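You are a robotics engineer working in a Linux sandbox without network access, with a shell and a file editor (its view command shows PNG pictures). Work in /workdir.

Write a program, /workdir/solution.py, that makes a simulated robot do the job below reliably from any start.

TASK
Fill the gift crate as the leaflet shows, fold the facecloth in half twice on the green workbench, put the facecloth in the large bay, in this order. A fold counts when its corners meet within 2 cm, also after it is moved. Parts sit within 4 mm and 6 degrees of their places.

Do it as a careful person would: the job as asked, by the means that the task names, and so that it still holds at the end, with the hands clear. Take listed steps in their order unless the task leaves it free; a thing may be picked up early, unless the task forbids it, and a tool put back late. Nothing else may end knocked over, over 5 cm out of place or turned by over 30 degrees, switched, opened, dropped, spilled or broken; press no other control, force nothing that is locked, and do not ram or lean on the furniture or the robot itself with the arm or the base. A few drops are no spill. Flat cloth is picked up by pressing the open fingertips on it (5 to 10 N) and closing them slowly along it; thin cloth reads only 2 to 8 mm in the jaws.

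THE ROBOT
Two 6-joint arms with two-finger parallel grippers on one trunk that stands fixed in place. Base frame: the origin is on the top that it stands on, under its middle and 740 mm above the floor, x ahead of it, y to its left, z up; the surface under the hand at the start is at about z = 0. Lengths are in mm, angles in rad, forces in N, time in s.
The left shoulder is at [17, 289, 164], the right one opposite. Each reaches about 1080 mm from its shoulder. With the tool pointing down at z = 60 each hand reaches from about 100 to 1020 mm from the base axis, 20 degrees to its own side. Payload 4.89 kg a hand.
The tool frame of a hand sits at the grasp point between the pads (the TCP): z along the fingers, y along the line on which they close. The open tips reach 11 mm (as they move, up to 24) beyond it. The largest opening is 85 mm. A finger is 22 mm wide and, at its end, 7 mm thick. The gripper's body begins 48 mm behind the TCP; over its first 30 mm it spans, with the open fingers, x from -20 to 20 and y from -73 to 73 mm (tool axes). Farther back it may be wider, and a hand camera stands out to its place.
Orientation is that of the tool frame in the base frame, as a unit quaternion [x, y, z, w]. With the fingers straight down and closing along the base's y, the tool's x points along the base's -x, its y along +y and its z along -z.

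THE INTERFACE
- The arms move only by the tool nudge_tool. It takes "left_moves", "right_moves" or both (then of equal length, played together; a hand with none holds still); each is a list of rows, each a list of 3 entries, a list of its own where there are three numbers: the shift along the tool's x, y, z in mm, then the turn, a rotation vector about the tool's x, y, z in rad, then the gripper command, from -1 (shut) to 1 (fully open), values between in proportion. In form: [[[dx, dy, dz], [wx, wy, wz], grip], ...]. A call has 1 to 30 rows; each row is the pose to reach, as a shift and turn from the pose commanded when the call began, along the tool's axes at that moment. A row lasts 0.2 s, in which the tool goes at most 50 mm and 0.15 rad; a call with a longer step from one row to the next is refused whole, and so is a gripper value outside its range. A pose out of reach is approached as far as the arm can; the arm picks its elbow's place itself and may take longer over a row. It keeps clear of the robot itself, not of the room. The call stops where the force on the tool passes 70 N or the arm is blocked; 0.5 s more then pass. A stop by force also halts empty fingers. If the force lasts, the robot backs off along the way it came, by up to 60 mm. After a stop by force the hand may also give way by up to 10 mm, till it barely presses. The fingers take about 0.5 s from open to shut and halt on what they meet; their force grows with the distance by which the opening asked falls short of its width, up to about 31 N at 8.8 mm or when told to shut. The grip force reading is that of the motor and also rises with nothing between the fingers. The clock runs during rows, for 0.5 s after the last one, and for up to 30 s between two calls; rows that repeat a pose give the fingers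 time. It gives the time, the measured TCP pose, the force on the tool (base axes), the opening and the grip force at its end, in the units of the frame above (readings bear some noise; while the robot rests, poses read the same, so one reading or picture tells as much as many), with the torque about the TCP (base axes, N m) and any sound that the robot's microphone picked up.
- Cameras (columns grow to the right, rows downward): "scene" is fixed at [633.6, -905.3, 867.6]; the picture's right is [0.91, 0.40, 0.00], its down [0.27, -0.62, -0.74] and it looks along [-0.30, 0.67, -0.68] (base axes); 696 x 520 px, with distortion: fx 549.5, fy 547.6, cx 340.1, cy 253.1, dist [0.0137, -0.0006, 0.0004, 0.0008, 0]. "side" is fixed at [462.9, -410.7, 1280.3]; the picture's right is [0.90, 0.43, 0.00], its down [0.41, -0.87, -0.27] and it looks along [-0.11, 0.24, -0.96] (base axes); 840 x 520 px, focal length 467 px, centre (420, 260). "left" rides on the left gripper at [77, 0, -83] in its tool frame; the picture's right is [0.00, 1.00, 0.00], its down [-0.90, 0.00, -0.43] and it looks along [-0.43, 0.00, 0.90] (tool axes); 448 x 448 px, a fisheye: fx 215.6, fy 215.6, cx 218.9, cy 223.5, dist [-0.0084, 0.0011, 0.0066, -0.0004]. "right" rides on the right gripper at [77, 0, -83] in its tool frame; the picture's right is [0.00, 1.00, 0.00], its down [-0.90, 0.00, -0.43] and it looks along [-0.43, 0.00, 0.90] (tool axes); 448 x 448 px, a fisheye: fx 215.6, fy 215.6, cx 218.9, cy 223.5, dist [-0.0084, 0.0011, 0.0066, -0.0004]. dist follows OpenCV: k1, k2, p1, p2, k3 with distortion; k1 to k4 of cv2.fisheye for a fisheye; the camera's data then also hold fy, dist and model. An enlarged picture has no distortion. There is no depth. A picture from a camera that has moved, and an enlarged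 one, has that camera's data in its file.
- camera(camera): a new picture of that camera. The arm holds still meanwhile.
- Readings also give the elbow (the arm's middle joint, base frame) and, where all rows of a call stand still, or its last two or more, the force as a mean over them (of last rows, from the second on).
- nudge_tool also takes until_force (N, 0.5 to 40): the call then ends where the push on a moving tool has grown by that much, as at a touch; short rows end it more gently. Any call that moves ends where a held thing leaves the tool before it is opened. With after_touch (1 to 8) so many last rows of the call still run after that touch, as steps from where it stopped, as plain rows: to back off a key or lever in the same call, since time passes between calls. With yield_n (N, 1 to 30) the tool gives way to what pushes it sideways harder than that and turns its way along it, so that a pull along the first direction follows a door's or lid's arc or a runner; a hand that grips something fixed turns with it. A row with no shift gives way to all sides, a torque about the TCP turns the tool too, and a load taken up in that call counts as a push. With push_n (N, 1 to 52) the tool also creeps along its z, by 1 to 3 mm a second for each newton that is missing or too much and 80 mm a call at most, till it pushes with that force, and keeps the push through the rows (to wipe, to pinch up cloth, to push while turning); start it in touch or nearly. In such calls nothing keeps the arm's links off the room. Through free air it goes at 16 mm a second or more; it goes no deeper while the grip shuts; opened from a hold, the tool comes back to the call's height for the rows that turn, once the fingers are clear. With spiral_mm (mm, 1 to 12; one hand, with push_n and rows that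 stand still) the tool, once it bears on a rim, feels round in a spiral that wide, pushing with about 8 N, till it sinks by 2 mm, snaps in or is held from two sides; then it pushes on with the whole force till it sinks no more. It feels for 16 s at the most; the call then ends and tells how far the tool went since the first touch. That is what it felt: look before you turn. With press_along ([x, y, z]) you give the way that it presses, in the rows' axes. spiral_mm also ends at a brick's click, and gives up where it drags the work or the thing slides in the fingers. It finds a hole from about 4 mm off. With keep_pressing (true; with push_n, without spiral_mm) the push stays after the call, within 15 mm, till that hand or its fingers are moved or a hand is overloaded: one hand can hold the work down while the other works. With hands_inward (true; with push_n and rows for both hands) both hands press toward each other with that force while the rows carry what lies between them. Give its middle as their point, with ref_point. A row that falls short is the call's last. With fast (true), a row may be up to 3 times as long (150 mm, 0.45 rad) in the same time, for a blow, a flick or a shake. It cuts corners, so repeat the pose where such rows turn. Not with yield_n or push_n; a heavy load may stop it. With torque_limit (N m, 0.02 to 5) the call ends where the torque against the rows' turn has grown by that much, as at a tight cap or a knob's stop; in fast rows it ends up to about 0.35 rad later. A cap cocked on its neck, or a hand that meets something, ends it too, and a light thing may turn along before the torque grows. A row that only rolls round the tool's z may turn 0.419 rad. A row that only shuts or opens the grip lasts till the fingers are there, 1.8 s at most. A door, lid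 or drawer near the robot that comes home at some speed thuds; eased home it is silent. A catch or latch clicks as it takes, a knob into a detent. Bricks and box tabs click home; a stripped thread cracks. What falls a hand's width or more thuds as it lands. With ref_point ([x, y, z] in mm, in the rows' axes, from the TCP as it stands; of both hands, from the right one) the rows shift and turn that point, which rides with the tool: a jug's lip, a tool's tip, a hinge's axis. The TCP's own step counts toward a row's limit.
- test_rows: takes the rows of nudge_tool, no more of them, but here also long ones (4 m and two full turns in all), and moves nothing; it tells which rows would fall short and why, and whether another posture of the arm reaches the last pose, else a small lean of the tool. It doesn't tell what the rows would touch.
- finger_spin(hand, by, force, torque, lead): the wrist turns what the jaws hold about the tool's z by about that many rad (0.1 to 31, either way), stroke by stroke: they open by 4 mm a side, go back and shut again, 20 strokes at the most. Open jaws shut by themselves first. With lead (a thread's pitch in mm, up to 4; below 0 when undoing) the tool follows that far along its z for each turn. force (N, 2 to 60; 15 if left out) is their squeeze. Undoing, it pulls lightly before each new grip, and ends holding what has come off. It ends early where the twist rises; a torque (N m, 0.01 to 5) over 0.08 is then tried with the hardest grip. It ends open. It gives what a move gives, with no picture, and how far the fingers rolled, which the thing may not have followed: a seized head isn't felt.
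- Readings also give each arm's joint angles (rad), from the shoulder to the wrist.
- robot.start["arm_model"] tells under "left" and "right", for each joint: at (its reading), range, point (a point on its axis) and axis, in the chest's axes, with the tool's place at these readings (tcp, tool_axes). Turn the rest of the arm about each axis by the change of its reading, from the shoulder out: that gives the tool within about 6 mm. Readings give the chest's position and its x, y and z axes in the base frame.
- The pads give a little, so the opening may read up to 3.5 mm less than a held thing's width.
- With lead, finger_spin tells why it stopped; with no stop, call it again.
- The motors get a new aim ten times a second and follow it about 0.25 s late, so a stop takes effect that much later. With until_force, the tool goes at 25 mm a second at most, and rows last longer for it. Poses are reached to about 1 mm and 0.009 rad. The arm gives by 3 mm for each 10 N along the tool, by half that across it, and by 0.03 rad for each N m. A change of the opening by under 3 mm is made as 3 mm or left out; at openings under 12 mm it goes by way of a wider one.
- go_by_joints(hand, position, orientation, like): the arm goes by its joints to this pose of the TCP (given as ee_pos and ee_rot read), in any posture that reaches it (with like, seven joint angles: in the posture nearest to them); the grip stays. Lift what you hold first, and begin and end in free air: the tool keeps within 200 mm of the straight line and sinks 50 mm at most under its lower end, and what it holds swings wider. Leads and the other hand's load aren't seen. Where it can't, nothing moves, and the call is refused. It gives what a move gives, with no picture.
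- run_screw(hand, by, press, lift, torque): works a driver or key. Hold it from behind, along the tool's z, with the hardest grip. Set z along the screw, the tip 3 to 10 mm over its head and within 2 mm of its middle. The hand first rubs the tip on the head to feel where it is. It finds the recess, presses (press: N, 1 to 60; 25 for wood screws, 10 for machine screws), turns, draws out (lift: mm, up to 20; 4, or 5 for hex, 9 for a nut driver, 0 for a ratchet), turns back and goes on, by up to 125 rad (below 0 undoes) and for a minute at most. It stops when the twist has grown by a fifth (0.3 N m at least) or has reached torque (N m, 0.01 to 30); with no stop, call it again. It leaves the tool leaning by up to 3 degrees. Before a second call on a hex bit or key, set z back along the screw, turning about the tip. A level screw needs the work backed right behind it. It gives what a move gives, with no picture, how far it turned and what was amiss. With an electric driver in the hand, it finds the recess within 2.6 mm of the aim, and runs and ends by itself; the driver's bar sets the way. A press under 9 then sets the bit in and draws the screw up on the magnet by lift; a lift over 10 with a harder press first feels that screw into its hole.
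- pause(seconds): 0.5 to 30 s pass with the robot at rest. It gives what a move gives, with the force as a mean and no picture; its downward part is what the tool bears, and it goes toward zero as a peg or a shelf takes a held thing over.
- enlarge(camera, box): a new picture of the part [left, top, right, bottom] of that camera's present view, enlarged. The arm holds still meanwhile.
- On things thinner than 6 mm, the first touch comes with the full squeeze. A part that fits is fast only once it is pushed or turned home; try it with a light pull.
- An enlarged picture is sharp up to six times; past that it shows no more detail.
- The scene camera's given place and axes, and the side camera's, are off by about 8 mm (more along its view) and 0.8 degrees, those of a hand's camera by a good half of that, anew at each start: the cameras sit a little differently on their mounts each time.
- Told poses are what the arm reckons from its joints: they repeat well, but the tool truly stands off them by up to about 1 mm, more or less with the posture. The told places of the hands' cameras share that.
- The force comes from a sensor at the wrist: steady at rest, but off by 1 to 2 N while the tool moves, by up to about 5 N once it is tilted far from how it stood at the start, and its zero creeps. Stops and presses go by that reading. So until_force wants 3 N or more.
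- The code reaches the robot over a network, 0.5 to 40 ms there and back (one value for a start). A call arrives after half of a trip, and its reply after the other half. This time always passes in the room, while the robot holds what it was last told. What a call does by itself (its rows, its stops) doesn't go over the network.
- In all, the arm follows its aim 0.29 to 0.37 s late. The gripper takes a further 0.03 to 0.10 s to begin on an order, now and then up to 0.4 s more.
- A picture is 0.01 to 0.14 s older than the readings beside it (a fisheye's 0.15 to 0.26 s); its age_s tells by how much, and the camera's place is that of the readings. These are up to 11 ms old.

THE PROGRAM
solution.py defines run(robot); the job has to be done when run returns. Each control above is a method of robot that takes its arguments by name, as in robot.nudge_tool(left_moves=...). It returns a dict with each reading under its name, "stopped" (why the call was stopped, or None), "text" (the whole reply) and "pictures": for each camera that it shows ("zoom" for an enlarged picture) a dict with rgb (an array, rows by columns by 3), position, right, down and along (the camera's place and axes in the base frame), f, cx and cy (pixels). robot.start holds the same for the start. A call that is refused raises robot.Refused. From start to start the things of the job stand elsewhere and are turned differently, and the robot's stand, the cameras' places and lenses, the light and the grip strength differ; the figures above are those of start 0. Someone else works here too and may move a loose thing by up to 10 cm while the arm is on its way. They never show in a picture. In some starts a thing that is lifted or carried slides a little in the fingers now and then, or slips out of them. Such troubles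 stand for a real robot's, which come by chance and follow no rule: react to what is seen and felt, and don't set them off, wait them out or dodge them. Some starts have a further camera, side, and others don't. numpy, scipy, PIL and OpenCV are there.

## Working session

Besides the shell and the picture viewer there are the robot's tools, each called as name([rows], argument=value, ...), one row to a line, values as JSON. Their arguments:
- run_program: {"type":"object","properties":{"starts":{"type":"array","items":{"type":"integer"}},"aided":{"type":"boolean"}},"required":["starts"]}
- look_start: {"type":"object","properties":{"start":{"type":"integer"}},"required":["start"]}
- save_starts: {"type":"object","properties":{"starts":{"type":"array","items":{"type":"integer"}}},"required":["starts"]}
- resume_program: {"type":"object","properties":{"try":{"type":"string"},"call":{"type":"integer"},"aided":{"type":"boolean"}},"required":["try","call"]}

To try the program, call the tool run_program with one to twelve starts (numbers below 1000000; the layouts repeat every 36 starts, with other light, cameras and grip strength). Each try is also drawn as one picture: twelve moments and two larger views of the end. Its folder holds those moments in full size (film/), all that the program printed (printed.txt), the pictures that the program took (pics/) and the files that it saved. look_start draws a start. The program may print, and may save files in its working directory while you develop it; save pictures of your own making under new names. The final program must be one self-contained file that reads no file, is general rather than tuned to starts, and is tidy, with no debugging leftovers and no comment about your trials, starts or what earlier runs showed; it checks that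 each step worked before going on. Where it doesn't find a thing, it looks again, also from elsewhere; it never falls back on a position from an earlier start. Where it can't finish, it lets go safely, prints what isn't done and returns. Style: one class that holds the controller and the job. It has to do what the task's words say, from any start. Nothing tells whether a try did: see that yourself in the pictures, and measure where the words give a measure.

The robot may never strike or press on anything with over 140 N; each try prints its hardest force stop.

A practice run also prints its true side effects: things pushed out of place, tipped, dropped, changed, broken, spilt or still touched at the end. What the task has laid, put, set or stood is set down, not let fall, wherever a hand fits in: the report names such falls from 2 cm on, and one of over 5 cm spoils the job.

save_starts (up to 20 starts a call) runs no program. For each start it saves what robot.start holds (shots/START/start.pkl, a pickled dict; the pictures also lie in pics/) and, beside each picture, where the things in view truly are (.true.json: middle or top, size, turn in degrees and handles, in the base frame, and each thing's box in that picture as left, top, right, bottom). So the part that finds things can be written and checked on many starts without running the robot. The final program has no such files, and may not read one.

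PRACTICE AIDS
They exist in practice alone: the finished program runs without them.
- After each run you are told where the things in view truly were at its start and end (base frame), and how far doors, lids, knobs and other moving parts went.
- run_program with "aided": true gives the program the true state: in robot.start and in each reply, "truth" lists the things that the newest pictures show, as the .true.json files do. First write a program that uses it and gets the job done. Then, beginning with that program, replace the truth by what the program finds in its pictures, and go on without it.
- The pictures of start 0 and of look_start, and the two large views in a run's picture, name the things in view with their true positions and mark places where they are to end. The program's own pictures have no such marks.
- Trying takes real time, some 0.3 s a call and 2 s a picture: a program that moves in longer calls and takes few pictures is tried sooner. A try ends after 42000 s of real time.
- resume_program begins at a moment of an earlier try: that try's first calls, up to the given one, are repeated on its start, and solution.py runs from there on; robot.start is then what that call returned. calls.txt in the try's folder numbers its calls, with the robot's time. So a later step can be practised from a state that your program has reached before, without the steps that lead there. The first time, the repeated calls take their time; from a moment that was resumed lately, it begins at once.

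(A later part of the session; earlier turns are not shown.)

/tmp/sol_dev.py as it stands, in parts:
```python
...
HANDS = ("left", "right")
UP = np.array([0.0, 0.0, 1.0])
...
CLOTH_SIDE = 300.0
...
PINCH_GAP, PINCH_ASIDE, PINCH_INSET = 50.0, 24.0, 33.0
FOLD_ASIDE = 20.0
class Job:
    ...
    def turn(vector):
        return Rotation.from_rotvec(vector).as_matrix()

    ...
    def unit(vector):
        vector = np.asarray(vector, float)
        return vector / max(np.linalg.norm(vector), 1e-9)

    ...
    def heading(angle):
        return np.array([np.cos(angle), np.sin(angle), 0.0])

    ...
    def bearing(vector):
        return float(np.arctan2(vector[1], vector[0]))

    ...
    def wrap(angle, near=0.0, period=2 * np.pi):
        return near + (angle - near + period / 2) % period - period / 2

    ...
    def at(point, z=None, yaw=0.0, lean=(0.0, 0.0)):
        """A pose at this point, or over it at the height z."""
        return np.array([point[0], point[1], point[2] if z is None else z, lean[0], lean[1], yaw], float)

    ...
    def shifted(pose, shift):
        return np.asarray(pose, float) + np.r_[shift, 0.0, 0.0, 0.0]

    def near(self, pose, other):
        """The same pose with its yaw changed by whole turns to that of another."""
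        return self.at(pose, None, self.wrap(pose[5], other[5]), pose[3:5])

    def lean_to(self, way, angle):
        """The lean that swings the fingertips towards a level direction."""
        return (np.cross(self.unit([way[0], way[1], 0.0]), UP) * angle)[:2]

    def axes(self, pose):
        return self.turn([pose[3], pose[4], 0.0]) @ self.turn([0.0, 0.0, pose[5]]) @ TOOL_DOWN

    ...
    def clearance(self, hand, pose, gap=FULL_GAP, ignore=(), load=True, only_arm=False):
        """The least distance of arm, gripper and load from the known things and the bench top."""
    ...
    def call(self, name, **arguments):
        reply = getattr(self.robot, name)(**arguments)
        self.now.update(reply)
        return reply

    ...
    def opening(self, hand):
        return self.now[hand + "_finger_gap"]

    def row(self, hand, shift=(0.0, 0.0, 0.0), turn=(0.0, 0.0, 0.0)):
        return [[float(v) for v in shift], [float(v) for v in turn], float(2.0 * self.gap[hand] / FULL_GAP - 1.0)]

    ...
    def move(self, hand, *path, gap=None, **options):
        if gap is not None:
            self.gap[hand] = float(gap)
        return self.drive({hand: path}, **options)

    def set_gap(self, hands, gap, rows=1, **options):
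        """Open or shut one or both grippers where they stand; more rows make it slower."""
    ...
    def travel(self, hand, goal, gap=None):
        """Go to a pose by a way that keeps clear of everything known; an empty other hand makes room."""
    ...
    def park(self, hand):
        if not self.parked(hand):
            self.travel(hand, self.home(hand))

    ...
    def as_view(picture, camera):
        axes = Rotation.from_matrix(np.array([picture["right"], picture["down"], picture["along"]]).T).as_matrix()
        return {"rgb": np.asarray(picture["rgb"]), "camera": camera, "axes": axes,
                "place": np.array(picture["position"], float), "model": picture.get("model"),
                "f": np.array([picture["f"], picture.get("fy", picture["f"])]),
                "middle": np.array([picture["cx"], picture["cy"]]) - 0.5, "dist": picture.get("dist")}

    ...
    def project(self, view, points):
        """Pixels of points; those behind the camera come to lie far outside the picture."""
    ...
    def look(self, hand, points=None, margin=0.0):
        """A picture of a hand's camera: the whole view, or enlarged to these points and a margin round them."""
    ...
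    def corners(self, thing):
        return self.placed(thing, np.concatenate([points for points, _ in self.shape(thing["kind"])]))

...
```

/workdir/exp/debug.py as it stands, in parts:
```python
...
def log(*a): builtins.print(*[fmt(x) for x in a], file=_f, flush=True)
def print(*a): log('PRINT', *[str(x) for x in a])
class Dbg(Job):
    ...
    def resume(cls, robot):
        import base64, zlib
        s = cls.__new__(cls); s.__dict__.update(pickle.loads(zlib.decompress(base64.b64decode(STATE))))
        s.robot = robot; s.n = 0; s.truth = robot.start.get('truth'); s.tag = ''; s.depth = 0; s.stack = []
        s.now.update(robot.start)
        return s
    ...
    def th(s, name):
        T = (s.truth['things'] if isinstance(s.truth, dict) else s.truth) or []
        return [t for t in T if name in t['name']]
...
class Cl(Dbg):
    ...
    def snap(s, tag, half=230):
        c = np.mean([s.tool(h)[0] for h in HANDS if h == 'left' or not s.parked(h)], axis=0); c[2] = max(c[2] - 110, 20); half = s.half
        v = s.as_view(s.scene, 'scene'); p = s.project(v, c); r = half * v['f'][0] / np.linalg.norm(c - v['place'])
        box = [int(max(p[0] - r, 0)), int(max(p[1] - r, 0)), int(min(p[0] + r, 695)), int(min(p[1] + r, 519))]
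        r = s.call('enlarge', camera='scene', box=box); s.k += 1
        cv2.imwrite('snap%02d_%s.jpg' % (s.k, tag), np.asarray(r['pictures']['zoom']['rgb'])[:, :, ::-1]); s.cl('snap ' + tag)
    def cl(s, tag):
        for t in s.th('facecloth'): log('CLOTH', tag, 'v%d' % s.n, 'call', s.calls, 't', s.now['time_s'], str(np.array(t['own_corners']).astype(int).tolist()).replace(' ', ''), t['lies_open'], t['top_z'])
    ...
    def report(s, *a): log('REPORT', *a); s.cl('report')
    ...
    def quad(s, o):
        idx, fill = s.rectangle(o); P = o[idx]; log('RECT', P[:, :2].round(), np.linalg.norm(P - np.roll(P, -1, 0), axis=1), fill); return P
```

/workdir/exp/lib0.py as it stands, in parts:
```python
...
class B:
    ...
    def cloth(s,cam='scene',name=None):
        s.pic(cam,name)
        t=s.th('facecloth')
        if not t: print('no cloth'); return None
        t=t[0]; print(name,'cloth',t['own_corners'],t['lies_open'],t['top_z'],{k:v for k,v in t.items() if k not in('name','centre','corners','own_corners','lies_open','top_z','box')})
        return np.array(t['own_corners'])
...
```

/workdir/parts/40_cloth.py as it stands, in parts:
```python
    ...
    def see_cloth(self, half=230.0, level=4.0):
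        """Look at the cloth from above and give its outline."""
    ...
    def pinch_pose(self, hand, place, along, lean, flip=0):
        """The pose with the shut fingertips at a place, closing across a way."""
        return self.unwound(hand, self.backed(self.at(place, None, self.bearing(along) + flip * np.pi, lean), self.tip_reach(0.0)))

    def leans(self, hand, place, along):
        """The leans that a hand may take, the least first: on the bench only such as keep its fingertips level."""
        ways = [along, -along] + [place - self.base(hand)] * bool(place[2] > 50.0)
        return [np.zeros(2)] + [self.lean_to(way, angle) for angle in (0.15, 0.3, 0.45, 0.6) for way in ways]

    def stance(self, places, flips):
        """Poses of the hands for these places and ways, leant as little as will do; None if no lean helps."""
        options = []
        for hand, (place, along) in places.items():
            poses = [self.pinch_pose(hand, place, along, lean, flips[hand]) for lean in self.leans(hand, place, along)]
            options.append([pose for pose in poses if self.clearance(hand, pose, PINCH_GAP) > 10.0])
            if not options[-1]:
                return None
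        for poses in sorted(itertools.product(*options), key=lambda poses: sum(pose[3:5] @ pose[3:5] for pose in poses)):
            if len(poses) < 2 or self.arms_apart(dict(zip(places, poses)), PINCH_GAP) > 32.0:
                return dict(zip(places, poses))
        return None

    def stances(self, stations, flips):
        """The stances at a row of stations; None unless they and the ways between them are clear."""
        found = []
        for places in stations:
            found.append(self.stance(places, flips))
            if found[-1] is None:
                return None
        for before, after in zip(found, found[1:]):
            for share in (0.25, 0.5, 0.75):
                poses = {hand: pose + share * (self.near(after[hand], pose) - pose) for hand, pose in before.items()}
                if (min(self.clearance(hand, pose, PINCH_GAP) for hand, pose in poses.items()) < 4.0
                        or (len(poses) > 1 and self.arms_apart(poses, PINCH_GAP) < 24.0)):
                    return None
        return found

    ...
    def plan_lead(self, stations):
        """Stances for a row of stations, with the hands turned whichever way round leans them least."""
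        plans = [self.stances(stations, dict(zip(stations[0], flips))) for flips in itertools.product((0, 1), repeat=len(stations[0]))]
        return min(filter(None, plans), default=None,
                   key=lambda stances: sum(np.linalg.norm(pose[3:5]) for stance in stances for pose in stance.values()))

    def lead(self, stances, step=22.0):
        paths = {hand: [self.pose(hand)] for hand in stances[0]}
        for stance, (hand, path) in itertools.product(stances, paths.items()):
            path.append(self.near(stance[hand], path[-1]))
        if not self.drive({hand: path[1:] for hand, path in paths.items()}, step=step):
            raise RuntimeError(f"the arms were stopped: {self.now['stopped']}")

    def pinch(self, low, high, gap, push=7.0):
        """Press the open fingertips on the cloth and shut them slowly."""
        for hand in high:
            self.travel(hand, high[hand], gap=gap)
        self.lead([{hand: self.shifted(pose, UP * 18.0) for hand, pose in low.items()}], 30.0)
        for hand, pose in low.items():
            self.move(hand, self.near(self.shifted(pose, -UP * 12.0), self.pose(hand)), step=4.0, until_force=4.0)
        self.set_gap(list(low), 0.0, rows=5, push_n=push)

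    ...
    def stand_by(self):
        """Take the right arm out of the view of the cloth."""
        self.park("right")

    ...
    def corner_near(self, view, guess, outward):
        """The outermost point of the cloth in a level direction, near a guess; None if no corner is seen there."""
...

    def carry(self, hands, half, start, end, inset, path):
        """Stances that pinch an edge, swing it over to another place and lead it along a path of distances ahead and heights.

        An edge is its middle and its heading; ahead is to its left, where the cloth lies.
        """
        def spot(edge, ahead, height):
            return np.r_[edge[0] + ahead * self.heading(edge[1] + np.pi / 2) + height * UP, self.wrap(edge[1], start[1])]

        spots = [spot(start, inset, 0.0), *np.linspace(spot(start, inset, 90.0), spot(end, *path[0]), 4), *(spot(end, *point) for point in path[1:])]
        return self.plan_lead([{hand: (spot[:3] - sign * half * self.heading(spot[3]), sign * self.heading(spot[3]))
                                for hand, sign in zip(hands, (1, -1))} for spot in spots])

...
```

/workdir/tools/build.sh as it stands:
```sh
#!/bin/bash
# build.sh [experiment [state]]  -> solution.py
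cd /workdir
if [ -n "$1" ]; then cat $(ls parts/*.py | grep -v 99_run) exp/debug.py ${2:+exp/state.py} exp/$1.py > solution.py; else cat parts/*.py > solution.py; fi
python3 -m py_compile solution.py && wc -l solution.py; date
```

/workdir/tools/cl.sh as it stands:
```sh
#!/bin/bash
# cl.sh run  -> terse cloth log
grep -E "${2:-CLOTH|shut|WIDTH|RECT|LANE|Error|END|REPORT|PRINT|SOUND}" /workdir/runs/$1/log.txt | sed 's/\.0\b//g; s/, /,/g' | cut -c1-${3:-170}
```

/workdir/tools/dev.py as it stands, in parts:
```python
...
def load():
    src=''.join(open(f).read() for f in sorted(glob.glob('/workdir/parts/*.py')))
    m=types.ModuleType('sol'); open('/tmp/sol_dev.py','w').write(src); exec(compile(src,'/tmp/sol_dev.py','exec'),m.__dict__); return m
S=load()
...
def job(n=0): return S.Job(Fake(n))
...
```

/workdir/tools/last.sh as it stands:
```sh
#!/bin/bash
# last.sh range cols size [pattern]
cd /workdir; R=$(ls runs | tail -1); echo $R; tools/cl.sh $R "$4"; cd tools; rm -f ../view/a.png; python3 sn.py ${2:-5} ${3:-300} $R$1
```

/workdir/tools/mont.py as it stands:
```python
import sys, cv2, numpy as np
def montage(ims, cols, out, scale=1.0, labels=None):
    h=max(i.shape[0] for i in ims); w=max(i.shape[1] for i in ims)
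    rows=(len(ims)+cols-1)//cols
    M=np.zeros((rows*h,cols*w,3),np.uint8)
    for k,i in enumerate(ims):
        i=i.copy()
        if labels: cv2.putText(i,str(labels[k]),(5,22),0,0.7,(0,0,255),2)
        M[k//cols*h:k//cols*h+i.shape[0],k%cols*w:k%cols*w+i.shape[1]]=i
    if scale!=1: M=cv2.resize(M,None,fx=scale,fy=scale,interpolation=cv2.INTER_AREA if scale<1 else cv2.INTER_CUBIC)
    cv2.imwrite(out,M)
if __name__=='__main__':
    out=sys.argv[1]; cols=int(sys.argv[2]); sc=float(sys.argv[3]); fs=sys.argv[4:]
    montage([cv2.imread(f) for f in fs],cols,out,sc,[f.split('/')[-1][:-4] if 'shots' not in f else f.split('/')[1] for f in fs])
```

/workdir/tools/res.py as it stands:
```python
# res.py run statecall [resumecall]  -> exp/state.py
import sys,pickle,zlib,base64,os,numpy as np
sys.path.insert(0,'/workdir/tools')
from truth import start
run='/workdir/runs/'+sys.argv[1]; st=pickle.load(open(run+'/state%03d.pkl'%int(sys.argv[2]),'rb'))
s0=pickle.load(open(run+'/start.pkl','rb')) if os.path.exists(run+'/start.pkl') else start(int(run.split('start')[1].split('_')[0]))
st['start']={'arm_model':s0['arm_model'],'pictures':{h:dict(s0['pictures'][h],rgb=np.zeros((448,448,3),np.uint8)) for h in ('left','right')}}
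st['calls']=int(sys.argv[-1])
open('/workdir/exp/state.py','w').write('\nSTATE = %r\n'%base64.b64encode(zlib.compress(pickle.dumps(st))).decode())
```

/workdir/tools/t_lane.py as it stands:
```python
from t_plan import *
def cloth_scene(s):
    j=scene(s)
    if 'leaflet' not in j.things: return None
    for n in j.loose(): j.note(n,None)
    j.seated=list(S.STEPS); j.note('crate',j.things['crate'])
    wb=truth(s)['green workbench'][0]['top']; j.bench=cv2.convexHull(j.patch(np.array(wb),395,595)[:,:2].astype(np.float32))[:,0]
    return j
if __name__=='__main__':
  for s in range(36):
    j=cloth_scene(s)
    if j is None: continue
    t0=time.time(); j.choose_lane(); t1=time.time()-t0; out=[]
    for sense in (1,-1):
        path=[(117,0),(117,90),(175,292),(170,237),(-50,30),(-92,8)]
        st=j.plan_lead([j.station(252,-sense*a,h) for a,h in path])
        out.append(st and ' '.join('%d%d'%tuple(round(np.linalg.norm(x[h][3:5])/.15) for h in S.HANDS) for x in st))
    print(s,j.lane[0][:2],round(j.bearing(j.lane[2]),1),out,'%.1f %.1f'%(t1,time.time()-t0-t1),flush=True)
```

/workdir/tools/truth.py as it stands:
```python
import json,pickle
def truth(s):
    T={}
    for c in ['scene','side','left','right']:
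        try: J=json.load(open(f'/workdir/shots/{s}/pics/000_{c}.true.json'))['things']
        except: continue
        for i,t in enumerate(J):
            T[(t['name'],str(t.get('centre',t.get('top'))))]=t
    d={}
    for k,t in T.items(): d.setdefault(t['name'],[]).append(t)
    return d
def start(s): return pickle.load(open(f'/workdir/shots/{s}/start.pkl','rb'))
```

```bash
cd /workdir
python3 - <<'E'
p='parts/40_cloth.py'; s=open(p).read()
s=s.replace('''        for hand, (place, along) in places.items():
            poses = [self.pinch_pose(hand, place, along, lean, flips[hand]) for lean in self.leans(hand, place, along)]
''','''        for hand, (place, along, *tilt) in places.items():
            poses = [self.pinch_pose(hand, place, along, lean + sum(tilt), flips[hand]) for lean in self.leans(hand, place, along)]
''')
a=s.index("    def carry(")
s=s[:a]+'''    def edge(self, corners):
        """The edge from one corner to the next, as its middle and heading; ahead of it, to its left, lies the cloth."""
        return np.r_[(corners[0][:2] + corners[1][:2]) / 2, self.bearing(corners[1] - corners[0])]

    def edge_station(self, edge, half, ahead, height, tilt=0.0):
        """The places of both hands so far ahead of an edge and above it, with the fingertips swung ahead by the tilt."""
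        along, forward = self.heading(edge[2]), self.heading(edge[2] + np.pi / 2)
        along *= np.sign(along @ (self.lane[2] - self.lane[1]))
        middle = np.r_[edge[:2], height] + ahead * forward
        return {hand: (middle - sign * half * along, sign * along, self.lean_to(forward, tilt)) for hand, sign in zip(HANDS, (1, -1))}

    def blend(self, first, second, share):
        return first + share * (np.r_[second[:2], self.wrap(second[2], first[2])] - first)

    def scoop(self, low, high, edge, gap=40.0, push=7.0):
        """Take an edge by its faces: the inner fingertip holds the cloth down while the outer one turns the edge up against it."""
        forward = self.heading(edge[2] + np.pi / 2)
        inward = {hand: np.sign(self.axes(pose)[:, 1] @ forward) * np.array([0.0, gap / 2, 0.0]) for hand, pose in low.items()}
        opened = [{hand: self.shifted(pose, -self.axes(pose) @ inward[hand]) for hand, pose in stance.items()} for stance in (low, high)]
        self.touch(*opened, gap)
        moves = {hand + "_moves": [] for hand in low}
        for share, hand in itertools.product(np.arange(1, 13) / 8, low):
            self.gap[hand] = gap * float(np.clip(1.125 - share, 0.0, 1.0))
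            moves[hand + "_moves"].append(self.row(hand, min(share, 1.0) * inward[hand]))
        self.call("nudge_tool", **moves, push_n=push)

    def lay_down(self, stances, way, gap=34.0):
        """Set a held edge down, open the fingers and draw them off in the way that the edge is to fall."""
        self.lead(stances, 12.0)
        self.set_gap(HANDS, gap, rows=3)
        self.lead([{hand: self.shifted(self.pose(hand), out * way + rise * UP) for hand in HANDS} for out, rise in ((22.0, 14.0), (26.0, 90.0))], 16.0)

    def first_fold(self, corners, reach=24.0, tilt=0.0, flap=22.0, level=13.0):
        """Lift the cloth by the edge between two corners, lay its far half down and bring the edge back over that."""
        length, hanging = np.linalg.norm(corners[1] - corners[0]), CLOTH_SIDE - reach
        middle, back, along = self.lane
        start, hem = self.edge(corners), np.r_[(middle - FOLD_ASIDE * back)[:2], self.bearing(along)]
        path = [(start, reach, 0.0, tilt), (start, reach, 90.0), (self.blend(start, hem, 0.5), 10.0, 200.0), (hem, -40.0, hanging + 15.0),
                (hem, 100.0, hanging - 38.0), (hem, 145.0, hanging - 95.0), (hem, 150.0, hanging - 145.0),
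                (hem, 105.0, 88.0), (hem, flap + 25.0, level + 40.0, 0.15), (hem, flap, level, 0.3)]
        stances = self.plan_lead([self.edge_station(edge, length / 2 - FOLD_ASIDE, *rest) for edge, *rest in path])
        if stances is None:
            raise RuntimeError("the hands cannot reach the facecloth")
        self.scoop(*stances[:2], start)
        self.lead(stances[1:2])
        self.lead(stances[2:4])
        self.lead(stances[4:8], 16.0)
        planned = np.r_[hem[:2], 0.0]
        guesses = [planned + sign * length / 2 * along for sign in (-1, 1)]
        ends = [self.corner_near(self.look(hand, guess, 60.0), guess, sign * along - back) for hand, guess, sign in zip(HANDS, guesses, (-1, 1))]
        self.report(guesses, ends)
        if all(end is not None for end in ends):
            swing = self.wrap(self.bearing(ends[1] - ends[0]) - hem[2])
            stances = [{hand: self.at(np.mean(ends, axis=0) + self.turn(UP * swing) @ (pose[:3] - planned), None, pose[5] + swing, pose[3:5])
                        for hand, pose in stance.items()} for stance in stances]
        self.lay_down(stances[8:], -back)
        self.stand_by()
        self.cloth = planned + CLOTH_SIDE / 4 * back

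    def second_fold(self, corners, reach=28.0, tilt=0.12, flap=24.0, level=22.0):
        """Take the strip by the end between its first two corners and lead that in an arc onto the other end."""
        start, end = self.edge(corners), self.edge(corners[:1:-1])
        length, half = np.linalg.norm(end[:2] - start[:2]), np.linalg.norm(corners[1] - corners[0]) / 2 - FOLD_ASIDE
        path = [(start, reach, 0.0, tilt), (start, reach, 70.0, tilt), (start, reach + 20.0, 45.0, tilt)]
        path += [(self.blend(start, end, ahead / length), 0.0, height, tilt) for ahead, height, tilt in ((90.0, 88.0, 0.1), (150.0, 108.0, 0.0), (210.0, 92.0, -0.15))]
        path += [(end, -flap - 20.0, level + 34.0, -0.3), (end, -flap, level, -0.35)]
        stances = self.plan_lead([self.edge_station(edge, half, *rest) for edge, *rest in path])
        if stances is None:
            raise RuntimeError("the hands cannot reach the facecloth")
        self.scoop(*stances[:2], start)
        self.lead(stances[2:4], 16.0)
        self.lead(stances[4:7], 16.0)
        self.lay_down(stances[7:], self.heading(end[2] + np.pi / 2))
        self.stand_by()
        self.cloth = np.r_[self.blend(start, end, 0.75)[:2], 0.0]
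'''
s=s.replace('''    def pinch(self, low, high, gap, push=7.0):
        """Press the open fingertips on the cloth and shut them slowly."""
        for hand in high:
            self.travel(hand, high[hand], gap=gap)
        self.lead([{hand: self.shifted(pose, UP * 18.0) for hand, pose in low.items()}], 30.0)
        for hand, pose in low.items():
            self.move(hand, self.near(self.shifted(pose, -UP * 12.0), self.pose(hand)), step=4.0, until_force=4.0)
''','''    def touch(self, low, high, gap):
        """Bring the open fingertips down on the cloth."""
        for hand in high:
            self.travel(hand, high[hand], gap=gap)
        self.lead([{hand: self.shifted(pose, UP * 24.0) for hand, pose in low.items()}], 30.0)
        for hand, pose in low.items():
            self.move(hand, self.near(self.shifted(pose, -UP * 12.0), self.pose(hand)), step=4.0, until_force=4.0)

    def pinch(self, low, high, gap, push=7.0):
        """Press the open fingertips on the cloth and shut them slowly."""
        self.touch(low, high, gap)
''')
open(p,'w').write(s)
E
cat > exp/c6.py <<'E'

def run(robot):
    s = Cl.resume(robot); s.snaps = True
    try:
        P = s.quad(s.see_cloth()); s.half = 200
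        k = np.argmin([(P[i] + P[(i + 1) % 4]) @ s.lane[1] for i in range(4)]); P = np.roll(P, -k, 0)
        s.first_fold(P)
        P = s.quad(s.see_cloth()); s.half = 140
        k = np.argmax([(P[i] + P[(i + 1) % 4]) @ s.lane[2] for i in range(4)]); P = np.roll(P, -k, 0)
        s.second_fold(P)
        P = s.quad(s.see_cloth(130))
    except Exception: log(traceback.format_exc())
    log('END', s.calls, s.now['time_s'])
E
tools/build.sh c6 state
```

```text
1871 solution.py
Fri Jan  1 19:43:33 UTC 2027
```

resume_program(try="017_start1", call=68, aided=true)

```text
start 1: the program ran to its end; ended at 232 s after 26 calls; force stops 0; side effects: none; picture: runs/025_start1/film.png
truly, at the start (base frame, mm): pine gift crate middle [558.0, 6.0, 20.0], turned 95.0 degrees; long divider middle [550.0, -183.0, 26.0], turned 180.0 degrees; short divider middle [649.0, -240.0, 26.0], turned 90.0 degrees; short divider middle [583.0, -240.0, 26.0], turned 90.0 degrees; short divider middle [517.0, -240.0, 26.0], turned 90.0 degrees; short divider middle [451.0, -240.0, 26.0], turned 90.0 degrees; pink serum bottle middle [649.0, -472.0, 42.0], turned 16.0 degrees; teal toner flask middle [743.0, -223.0, 48.0], turned -59.0 degrees; orange sun lotion bottle middle [569.0, -469.0, 20.0], turned 175.0 degrees; purple night cream jar middle [413.0, -454.0, 28.0], turned -86.0 degrees; blue cleanser bottle middle [600.0, -310.0, 47.0], turned -180.0 degrees; facecloth middle [524.0, 361.0, 23.0], its own corners [[501.0, 292.0, 3.0], [581.0, 358.0, 3.0], [535.0, 511.0, 3.0], [458.0, 282.0, 3.0]], 30% lying open; green workbench top [350.0, 80.0, 0.0], turned 90.0 degrees; large bay top [585.0, 8.0, 5.0], turned 95.0 degrees; board of gift parts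 middle [550.0, -280.0, 8.0], turned 90.0 degrees; gift set leaflet middle [236.0, -42.0, 133.0], turned 76.0 degrees
truly, at the end (base frame, mm): pine gift crate middle [558.0, 6.0, 20.0], turned 95.0 degrees; long divider middle [550.0, -183.0, 26.0], turned 180.0 degrees; short divider middle [649.0, -240.0, 26.0], turned 90.0 degrees; short divider middle [583.0, -240.0, 26.0], turned 90.0 degrees; short divider middle [517.0, -240.0, 26.0], turned 90.0 degrees; short divider middle [451.0, -240.0, 26.0], turned 90.0 degrees; pink serum bottle middle [649.0, -472.0, 42.0], turned 16.0 degrees; teal toner flask middle [743.0, -223.0, 48.0], turned -59.0 degrees; orange sun lotion bottle middle [569.0, -469.0, 20.0], turned 175.0 degrees; purple night cream jar middle [413.0, -454.0, 28.0], turned -86.0 degrees; blue cleanser bottle middle [600.0, -310.0, 47.0], turned -180.0 degrees; facecloth middle [472.0, 337.0, 7.0], its own corners [[580.0, 217.0, 12.0], [581.0, 218.0, 3.0], [308.0, 329.0, 6.0], [318.0, 327.0, 10.0]], 51% lying open; green workbench top [350.0, 80.0, 0.0], turned 90.0 degrees; large bay top [585.0, 8.0, 5.0], turned 95.0 degrees; board of gift parts middle [550.0, -280.0, 8.0], turned 90.0 degrees
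```

```bash
cd /workdir; tools/last.sh :1:16 5 310 "CLOTH|shut|RECT|Error|END|REPORT|lead"
```

```text
025_start1
CLOTH see v1 call 70 t 173.5 [[558,202,6],[673,466,4],[413,586,3],[296,313,3]] 0.98 14
RECT [[414,590],[297,318],[558,206],[673,469]] [296.64,283.7,286.44,285.97] 0.97
  lead 74 [316.7,313.6,48,0,0.01,-0.41] [-0.2,0.1,0.9] 40.3 [541.5,217.7,48.7,-0,-0,2.73] [0.2,0.1,0.1] 40.8
  lead 78 [324.4,331.9,111.2,-0,-0,-0.41] [-0.1,0.7,-0.7] 4.1 [549.5,236.7,111.9,-0,0.01,2.73] [0.2,-0.3,-0.2] 4.1
CLOTH snap lead v1 call 79 t 201.1 [[562,231,103],[669,441,4],[400,559,3],[307,339,88]] 0.84 103
  lead 80 [305.1,267.3,315,0,0,-0.4] [0.3,0.8,-0.4] 4.1 [529.6,172.1,314.9,-0,0.01,2.74] [-0.1,-0.2,-0.7] 4.1
CLOTH snap lead v1 call 81 t 204.1 [[542,167,306],[551,162,22],[275,254,23],[288,274,292]] 0.11 306
  lead 82 [361.2,401,112,0,0,-0.4] [-0.2,0.6,-0.5] 4.1 [582.3,300.1,111,0.25,-0.18,2.75] [0.4,0.2,-0.2] 3.6
CLOTH snap lead v1 call 83 t 209.5 [[596,297,104],[581,218,3],[308,329,6],[344,408,89]] 0.56 104
REPORT [[301.56,311.89,0],[562.87,201.41,0]] [[309.43,327.89,0],[580.37,218.16,0]]
CLOTH report v3 call 85 t 209.5 [[596,297,104],[581,218,3],[308,329,6],[344,408,89]] 0.56 104
  lead 86 [337.6,332.1,36.5,0.27,-0.12,-0.38] [0.1,0.5,1] 4.1 [562.5,241.5,36.5,0.27,-0.11,2.76] [0.4,-0.3,0.3] 3.6
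CLOTH snap lead v3 call 87 t 212.3 [[576,239,29],[581,217,3],[308,329,6],[323,345,13]] 0.51 29
CLOTH snap open v3 call 89 t 218.9 [[574,224,26],[581,218,3],[308,329,5],[319,332,9]] 0.51 26
  lead 90 [327.9,308.5,126.4,0.27,-0.12,-0.38] [-0.3,0.2,0.6] 34.1 [553.1,217.4,125.8,0.27,-0.11,2.76] [0.1,-0.3,-0.5] 33.6
CLOTH see v4 call 94 t 232.2 [[580,217,12],[581,218,3],[308,329,6],[318,327,10]] 0.51 24
RECT [[585,216],[642,345],[360,463],[310,331]] [140.83,304.92,140.94,298.6] 0.96
    raise RuntimeError("the hands cannot reach the facecloth")
RuntimeError: the hands cannot reach the facecloth
END 94 232.2
```

View /workdir/view/a.png

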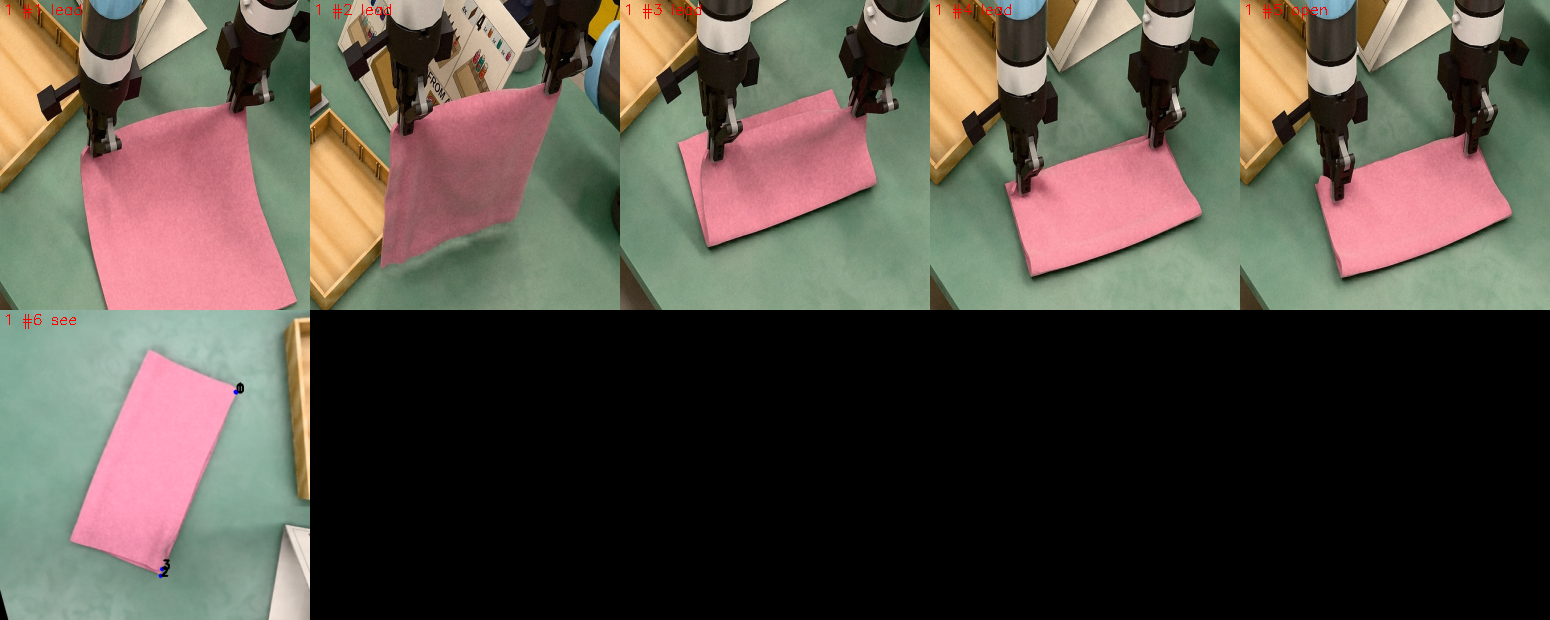

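```bash
cd /workdir
cat > tools/t_f3.py <<'E'
from dev import *
import itertools
def state(run,call):
    j=job(int(run.split('start')[1].split('_')[0])); j.__dict__.update(pickle.load(open('/workdir/runs/%s/state%03d.pkl'%(run,call),'rb'))); return j
def explain(j,st):
    for flips in itertools.product((0,1),repeat=2):
        out=[]
        for pl in st:
            r=j.stance(pl,dict(zip(S.HANDS,flips)))
            if r: out.append('%d%d'%tuple(round(np.linalg.norm(r[h][3:5])*10) for h in S.HANDS))
            else: out.append(''.join(h[0].upper() for h in S.HANDS if not j.stance({h:pl[h]},dict(zip(S.HANDS,flips)))) or 'A')
        print(flips,*out, bool(j.stances(st,dict(zip(S.HANDS,flips)))))
if __name__=='__main__':
    j=state('025_start1',94); P=np.array([[585,216,0],[642,345,0],[360,463,0],[310,331,0]],float)
    j.plan_lead=lambda st: explain(j,st)
    for Q in (P,np.roll(P,2,0),P-20*j.lane[1]):
        try: j.second_fold(Q)
        except RuntimeError: print()
E
cd tools && python3 t_f3.py
```

```text
(0, 0) R 02 12 12 22 23 R R False
(0, 1) R 33 33 33 33 33 R R False
(1, 0) R 33 33 33 33 33 R R False
(1, 1) R 56 56 56 46 A R R False

(0, 0) A 32 32 13 22 02 14 R False
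(0, 1) A 52 52 33 33 33 44 R False
(1, 0) A 52 52 33 33 33 44 R False
(1, 1) A A A A 46 56 76 R False

(0, 0) 13 02 12 12 21 23 R R False
(0, 1) 33 33 33 33 33 33 R R False
(1, 0) 33 33 33 33 33 33 R R False
(1, 1) 65 56 56 56 46 A R R False
```

```bash
cd /workdir/tools && cat > t_f4.py <<'E'
from t_f3 import *
j=state('025_start1',94); P=np.array([[585,216,0],[642,345,0],[360,463,0],[310,331,0]],float)
print(list(j.obstacles), j.things['leaflet']['place'])
def why(st):
    for k in (0,6,7):
        place,along,tilt=st[k]['right']; print(k,place,tilt)
        for a in (-.3,-.15,0,.15,.3,.45,.6,.8):
            pose=j.pinch_pose('right',place,along,j.lean_to(along,a)+tilt,0)
            print('   ',a,{n:round(j.clearance('right',pose,50,ignore=[m for m in j.obstacles if m!=n])) for n in ('leaflet','crate')})
j.plan_lead=why
try: j.second_fold(P)
except RuntimeError: pass
E
python3 t_f4.py
```

```text
['mast', 'crate', 'leaflet'] [233.87 -45.31   0.  ]
0 [567.47 245.61   0.  ] [0.05 0.11]
    -0.3 {'leaflet': -1000, 'crate': -1000}
    -0.15 {'leaflet': -35, 'crate': 40}
    0 {'leaflet': -10, 'crate': 43}
    0.15 {'leaflet': 1, 'crate': 40}
    0.3 {'leaflet': 7, 'crate': 26}
    0.45 {'leaflet': 7, 'crate': 8}
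    0.6 {'leaflet': 3, 'crate': -9}
    0.8 {'leaflet': -9, 'crate': -17}
6 [358.25 334.17  56.  ] [-0.11 -0.28]
    -0.3 {'leaflet': -1000, 'crate': -1000}
    -0.15 {'leaflet': 71, 'crate': 83}
    0 {'leaflet': 60, 'crate': 87}
    0.15 {'leaflet': 18, 'crate': 83}
    0.3 {'leaflet': -21, 'crate': 79}
    0.45 {'leaflet': -40, 'crate': 74}
    0.6 {'leaflet': -37, 'crate': 68}
    0.8 {'leaflet': -39, 'crate': 54}
7 [339.55 341.26  22.  ] [-0.12 -0.33]
    -0.3 {'leaflet': -1000, 'crate': -1000}
    -0.15 {'leaflet': 37, 'crate': 46}
    0 {'leaflet': 32, 'crate': 49}
    0.15 {'leaflet': 12, 'crate': 46}
    0.3 {'leaflet': -25, 'crate': 41}
    0.45 {'leaflet': -43, 'crate': 36}
    0.6 {'leaflet': -37, 'crate': 31}
    0.8 {'leaflet': -40, 'crate': 18}
```

```bash
cd /workdir/tools && cat > t_strip.py <<'E'
from t_lane import *
import itertools,sys
def room1(j,place,way,tilt,leans=(0,.15,.3,.45)):
    return max(j.clearance('right',j.pinch_pose('right',place,way,j.lean_to(way,a)+tilt),40) for a in leans)
for s in map(int,sys.argv[1:]):
    j=cloth_scene(s)
    if j is None: continue
    crate=j.things['crate']['place']; others=np.r_[j.obstacles['crate'],j.obstacles['leaflet'][:29]]; best=[]
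    for ang in (0,-.2,-.4,-.6,-.8):
        al,ac=j.heading(ang),j.heading(ang+np.pi/2); b=(-99,)
        for x in np.arange(380,560,15.):
            for y in np.arange(130,330,5.):
                m=np.array([x,crate[1]+y,0]); loc=(others-m)@np.c_[al,ac]
                if np.maximum(np.abs(loc[:,0])-150,np.abs(loc[:,1]-72)-72).min()>18: break
            for dy in (0,15):
                p=m+(20+dy)*ac
                r=room1(j,p+122*al,ac,j.lean_to(-al,.12))
                if r>b[0]:
                    r2=room1(j,p-126*al+22*S.UP,ac,0*al[:2])
                    b=max(b,(round(min(r,r2)),int(x),int(y+dy)))
        best.append(b)
    print(s,*best,flush=True)
E
(python3 t_strip.py $(seq 0 17) > /tmp/a.txt &  python3 t_strip.py $(seq 18 35) > /tmp/b.txt; wait); cat /tmp/a.txt /tmp/b.txt | tr -d ','
```

```text
0 (8 440 170) (9 440 195) (22 410 230) (20 410 255) (15 410 280)
1 (-3 455 170) (-4 455 200) (9 440 230) (14 410 250) (12 395 275)
2 (5 395 175) (2 410 175) (11 380 230) (12 380 245) (11 380 290)
3 (17 455 220) (20 455 185) (22 455 225) (23 440 255) (18 470 280)
4 (5 440 210) (12 455 195) (11 455 225) (15 440 255) (11 425 275)
8 (20 440 165) (26 425 195) (22 440 225) (19 455 255) (18 455 280)
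9 (28 395 200) (24 395 200) (25 395 230) (18 425 260) (13 410 280)
10 (-14 455 170) (-9 470 185) (-4 455 215) (7 380 255) (8 395 275)
11 (32 380 230) (33 395 205) (24 380 230) (18 425 260) (12 455 285)
12 (18 410 195) (21 410 195) (23 395 230) (20 410 255) (15 425 280)
14 (18 395 200) (16 410 200) (23 380 230) (20 380 255) (15 380 280)
15 (34 425 195) (30 425 200) (27 425 230) (19 425 255) (14 425 280)
16 (22 440 195) (20 455 195) (25 425 225) (21 440 255) (16 440 280)
17 (40 500 200) (35 530 190) (30 500 225) (25 500 255) (18 380 285)
18 (33 440 215) (29 440 200) (25 410 230) (18 470 260) (13 440 280)
19 (29 455 240) (33 470 210) (25 455 230) (21 485 260) (13 455 280)
22 (17 455 185) (20 455 195) (24 425 225) (20 440 255) (15 470 280)
23 (26 380 185) (23 380 195) (18 410 230) (14 425 255) (15 410 280)
24 (43 410 230) (35 425 200) (29 470 230) (24 545 250) (17 545 280)
25 (23 395 190) (22 395 195) (24 380 225) (20 395 255) (15 395 280)
26 (21 485 205) (24 485 200) (26 470 230) (21 500 260) (14 440 280)
28 (10 455 175) (8 455 195) (19 440 230) (20 425 255) (15 455 280)
29 (39 440 215) (36 440 195) (31 455 225) (26 455 255) (18 500 275)
30 (20 410 215) (22 410 195) (22 410 230) (20 410 255) (15 380 280)
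31 (7 425 195) (8 440 180) (12 440 225) (13 410 260) (16 410 285)
33 (42 440 215) (32 485 205) (27 485 235) (21 545 260) (13 380 275)
34 (29 455 215) (28 470 195) (28 470 225) (24 470 255) (18 470 280)
35 (35 410 200) (30 410 195) (29 410 230) (20 440 255) (15 470 280)
```

```bash
cd /workdir && python3 - <<'E'
p='parts/40_cloth.py'; s=open(p).read()
s=s.replace("self.clearance(hand, pose, PINCH_GAP) > 10.0])","self.clearance(hand, pose, PINCH_GAP) > 5.0])")
s=s.replace("for hand, pose in poses.items()) < 4.0","for hand, pose in poses.items()) < 2.0")
s=s.replace("((90.0, 88.0, 0.1), (150.0, 108.0, 0.0), (210.0, 92.0, -0.15))","((90.0, 88.0, 0.0), (150.0, 108.0, 0.0), (210.0, 92.0, 0.0))")
s=s.replace("[(end, -flap - 20.0, level + 34.0, -0.3), (end, -flap, level, -0.35)]","[(end, -flap - 20.0, level + 34.0), (end, -flap, level)]")
s=s.replace("flap=24.0, level=22.0","flap=24.0, level=24.0")
open(p,'w').write(s)
E
cd tools; python3 t_f3.py | head -4; cd ..
cat > exp/c7.py <<'E'

def run(robot):
    s = Cl.resume(robot); s.snaps = True
    try:
        P = s.quad(s.see_cloth()); s.half = 120
        k = np.argmax([(P[i] + P[(i + 1) % 4]) @ s.lane[2] for i in range(4)]); P = np.roll(P, -k, 0)
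        s.second_fold(P)
        P = s.quad(s.see_cloth(130))
    except Exception: log(traceback.format_exc())
    log('END', s.calls, s.now['time_s'])
E
python3 tools/res.py 025_start1 94; tools/build.sh c7 state
```

```text
(0, 0) 13 02 12 22 22 22 32 32 True
(0, 1) 33 33 33 33 33 33 52 52 True
(1, 0) 33 33 33 33 33 33 52 52 True
(1, 1) 65 56 56 46 46 46 A A False
1868 solution.py
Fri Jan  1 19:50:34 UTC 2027
```

resume_program(try="025_start1", call=94, aided=true)

```text
start 1: the program ran to its end; ended at 287 s after 21 calls; force stops 0; side effects: none; picture: runs/026_start1/film.png
truly, at the start (base frame, mm): pine gift crate middle [558.0, 6.0, 20.0], turned 95.0 degrees; long divider middle [550.0, -183.0, 26.0], turned 180.0 degrees; short divider middle [649.0, -240.0, 26.0], turned 90.0 degrees; short divider middle [583.0, -240.0, 26.0], turned 90.0 degrees; short divider middle [517.0, -240.0, 26.0], turned 90.0 degrees; short divider middle [451.0, -240.0, 26.0], turned 90.0 degrees; pink serum bottle middle [649.0, -472.0, 42.0], turned 16.0 degrees; teal toner flask middle [743.0, -223.0, 48.0], turned -59.0 degrees; orange sun lotion bottle middle [569.0, -469.0, 20.0], turned 175.0 degrees; purple night cream jar middle [413.0, -454.0, 28.0], turned -86.0 degrees; blue cleanser bottle middle [600.0, -310.0, 47.0], turned -180.0 degrees; facecloth middle [524.0, 361.0, 23.0], its own corners [[501.0, 292.0, 3.0], [581.0, 358.0, 3.0], [535.0, 511.0, 3.0], [458.0, 282.0, 3.0]], 30% lying open; green workbench top [350.0, 80.0, 0.0], turned 90.0 degrees; large bay top [585.0, 8.0, 5.0], turned 95.0 degrees; board of gift parts middle [550.0, -280.0, 8.0], turned 90.0 degrees; gift set leaflet middle [236.0, -42.0, 133.0],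 turned 76.0 degrees
truly, at the end (base frame, mm): pine gift crate middle [558.0, 6.0, 20.0], turned 95.0 degrees; long divider middle [550.0, -183.0, 26.0], turned 180.0 degrees; short divider middle [649.0, -240.0, 26.0], turned 90.0 degrees; short divider middle [583.0, -240.0, 26.0], turned 90.0 degrees; short divider middle [517.0, -240.0, 26.0], turned 90.0 degrees; short divider middle [451.0, -240.0, 26.0], turned 90.0 degrees; pink serum bottle middle [649.0, -472.0, 42.0], turned 16.0 degrees; teal toner flask middle [743.0, -223.0, 48.0], turned -59.0 degrees; orange sun lotion bottle middle [569.0, -469.0, 20.0], turned 175.0 degrees; purple night cream jar middle [413.0, -454.0, 28.0], turned -86.0 degrees; blue cleanser bottle middle [600.0, -310.0, 47.0], turned -180.0 degrees; facecloth middle [398.0, 371.0, 13.0], its own corners [[296.0, 335.0, 12.0], [328.0, 326.0, 23.0], [309.0, 328.0, 4.0], [317.0, 322.0, 9.0]], 28% lying open; green workbench top [350.0, 80.0, 0.0], turned 90.0 degrees; large bay top [585.0, 8.0, 5.0], turned 95.0 degrees; board of gift parts middle [550.0, -280.0, 8.0], turned 90.0 degrees
```

```bash
cd /workdir; tools/last.sh :1:16 5 310 "CLOTH|shut|RECT|Error|END|REPORT|lead"
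```

```text
026_start1
CLOTH see v1 call 96 t 233.3 [[580,217,12],[581,218,3],[308,329,6],[318,327,10]] 0.51 24
RECT [[582,217],[638,348],[358,465],[307,332]] [142.32,303.02,142.34,298] 0.97
  lead 100 [623.7,331.5,45,0.05,0.11,-1.97] [-0.7,0.6,0.3] 40.3 [582.6,230.6,44.9,0.32,-0.01,1.17] [0,-0.4,-0.1] 39.6
  lead 104 [546.9,367,109.2,-0.14,0.06,-1.97] [-0.4,-0.2,-1] 7.2 [505.3,267.3,107.3,0.13,-0.05,1.18] [0.4,0.2,-0.5] 4.1
CLOTH snap lead v1 call 105 t 269.1 [[501,258,100],[500,253,86],[309,329,6],[320,327,10]] 0.39 103
  lead 106 [394.3,437.1,81.7,-0.28,0.11,-1.94] [-0.5,-0.2,-0.6] 6.7 [353.4,331.2,81.6,0.14,-0.05,1.2] [0.7,0.9,-0.3] 4.1
CLOTH snap lead v1 call 107 t 272.5 [[350,322,74],[349,317,60],[309,329,5],[319,327,9]] 0.26 75
  lead 108 [375.9,443.8,47.6,-0.28,0.11,-1.94] [-0.5,-0.1,-0.3] 6.7 [335.5,338.6,47.7,0.15,-0.06,1.2] [0.4,0.6,0.3] 4.1
CLOTH snap lead v1 call 109 t 274.1 [[332,329,40],[331,324,26],[309,329,6],[317,323,10]] 0.25 41
CLOTH snap open v1 call 111 t 276.1 [[318,330,46],[332,326,26],[309,328,5],[317,322,9]] 0.26 46
  lead 112 [351.2,453.8,137.3,-0.28,0.11,-1.94] [-0.7,1.3,-1.3] 34.1 [311.9,348.5,137.6,0.14,-0.06,1.2] [0,-0.2,-0.5] 34.3
CLOTH see v2 call 115 t 286.6 [[296,335,12],[328,326,23],[309,328,4],[317,322,9]] 0.28 41
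RECT [[351,465],[297,336],[447,276],[493,418]] [139.68,161.63,148.68,149.17] 0.94
END 115 286.6
```

View /workdir/view/a.png

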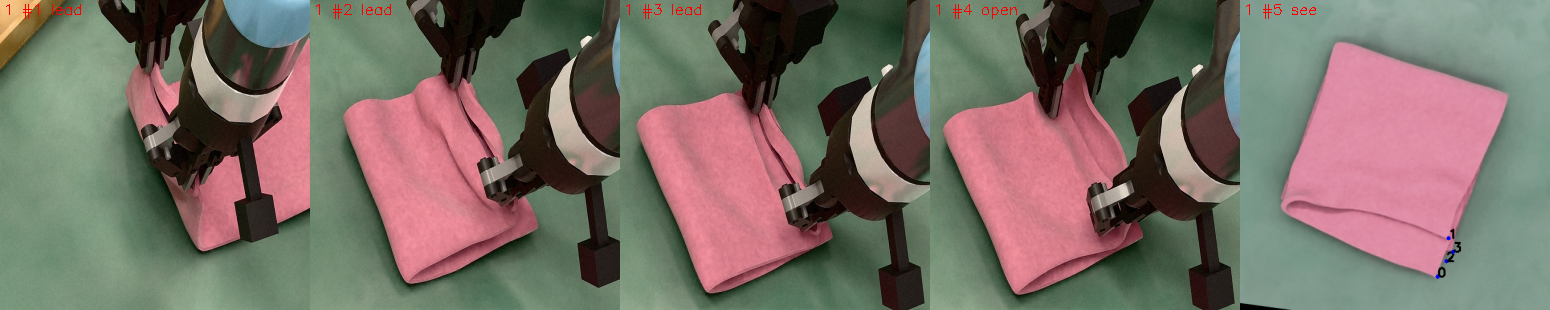

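```bash
cd /workdir
cat > exp/c8.py <<'E'

def run(robot):
    s = Cl.resume(robot); s.snaps = False; s.half = 50
    try:
        s.park('right')
        def K(): return np.array(s.th('facecloth')[0]['own_corners'], float)
        def zoom(tag):
            c = s.pose('left')[:3] - UP * 20
            v = s.as_view(s.scene, 'scene'); p = s.project(v, c); r = 26
            r = s.call('enlarge', camera='scene', box=[int(p[0] - r), int(p[1] - r), int(p[0] + r), int(p[1] + r)]); s.k += 1
            cv2.imwrite('snap%02d_%s.jpg' % (s.k, tag), np.asarray(r['pictures']['zoom']['rgb'])[:, :, ::-1]); s.cl('snap ' + tag)
        s.snap('0')
        for n, (reach, tilt, push) in enumerate(TRIALS):
            k = K() * [1, 1, 0]; b, t, o = (1, 0, 2) if n % 2 == 0 else (2, 3, 1)
            inward = s.unit(k[o] - k[b]); along = np.cross(UP, inward); along *= np.sign(along @ s.lane[1])
            place = k[b] + 20 * along + reach * inward
            low = s.pinch_pose('left', place, -along, s.lean_to(inward, tilt), 0)
            rel = lambda: str(((K()[[b, t]] - place) @ np.c_[along, inward, UP]).round().astype(int).tolist())
            log('VAR', reach, tilt, push, 'before', rel())
            gap = reach + 14.0
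            d = np.sign(s.axes(low)[:, 1] @ inward) * np.array([0, gap / 2, 0]); op = s.shifted(low, -s.axes(low) @ d)
            s.touch({'left': op}, {'left': s.shifted(op, UP * 70)}, gap)
            for part in (np.arange(1, 7) / 10, np.arange(7, 14) / 10):
                rows = []; base = 0 if part[0] < .2 else .6
                for sh in part:
                    s.gap['left'] = gap * float(np.clip((1.1 if base else 1.0) - sh, 0, .4 if base else 1)); rows.append(s.row('left', (min(sh, 1) - base) * d))
                s.call('nudge_tool', left_moves=rows, push_n=push); zoom('c')
            p = s.pose('left'); s.lead([{'left': s.shifted(p, UP * 50 + inward * 15)}], 16); zoom('up')
            log('VAR   held z', p[2] - 24, 'gap', s.opening('left'), str(((K()[[b, t]] - s.pose('left')[:3] + UP * 24) @ np.c_[along, inward, UP]).round().astype(int).tolist()))
            s.lead([{'left': s.shifted(p, UP * 8)}], 12); s.set_gap('left', 34, rows=3)
            s.lead([{'left': s.shifted(p, UP * 18 - inward * 25)}, {'left': s.shifted(p, UP * 60 - inward * 30)}], 16); s.snap('x') if 0 else zoom('open')
            log('VAR   after', rel())
    except Exception: log(traceback.format_exc())
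    log('END', s.calls, s.now['time_s'])
TRIALS = ((28, .12, 7), (40, .12, 7), (40, .2, 7), (34, .3, 7))
E
tools/build.sh c8 state
```

```text
1893 solution.py
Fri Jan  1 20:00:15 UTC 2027
```

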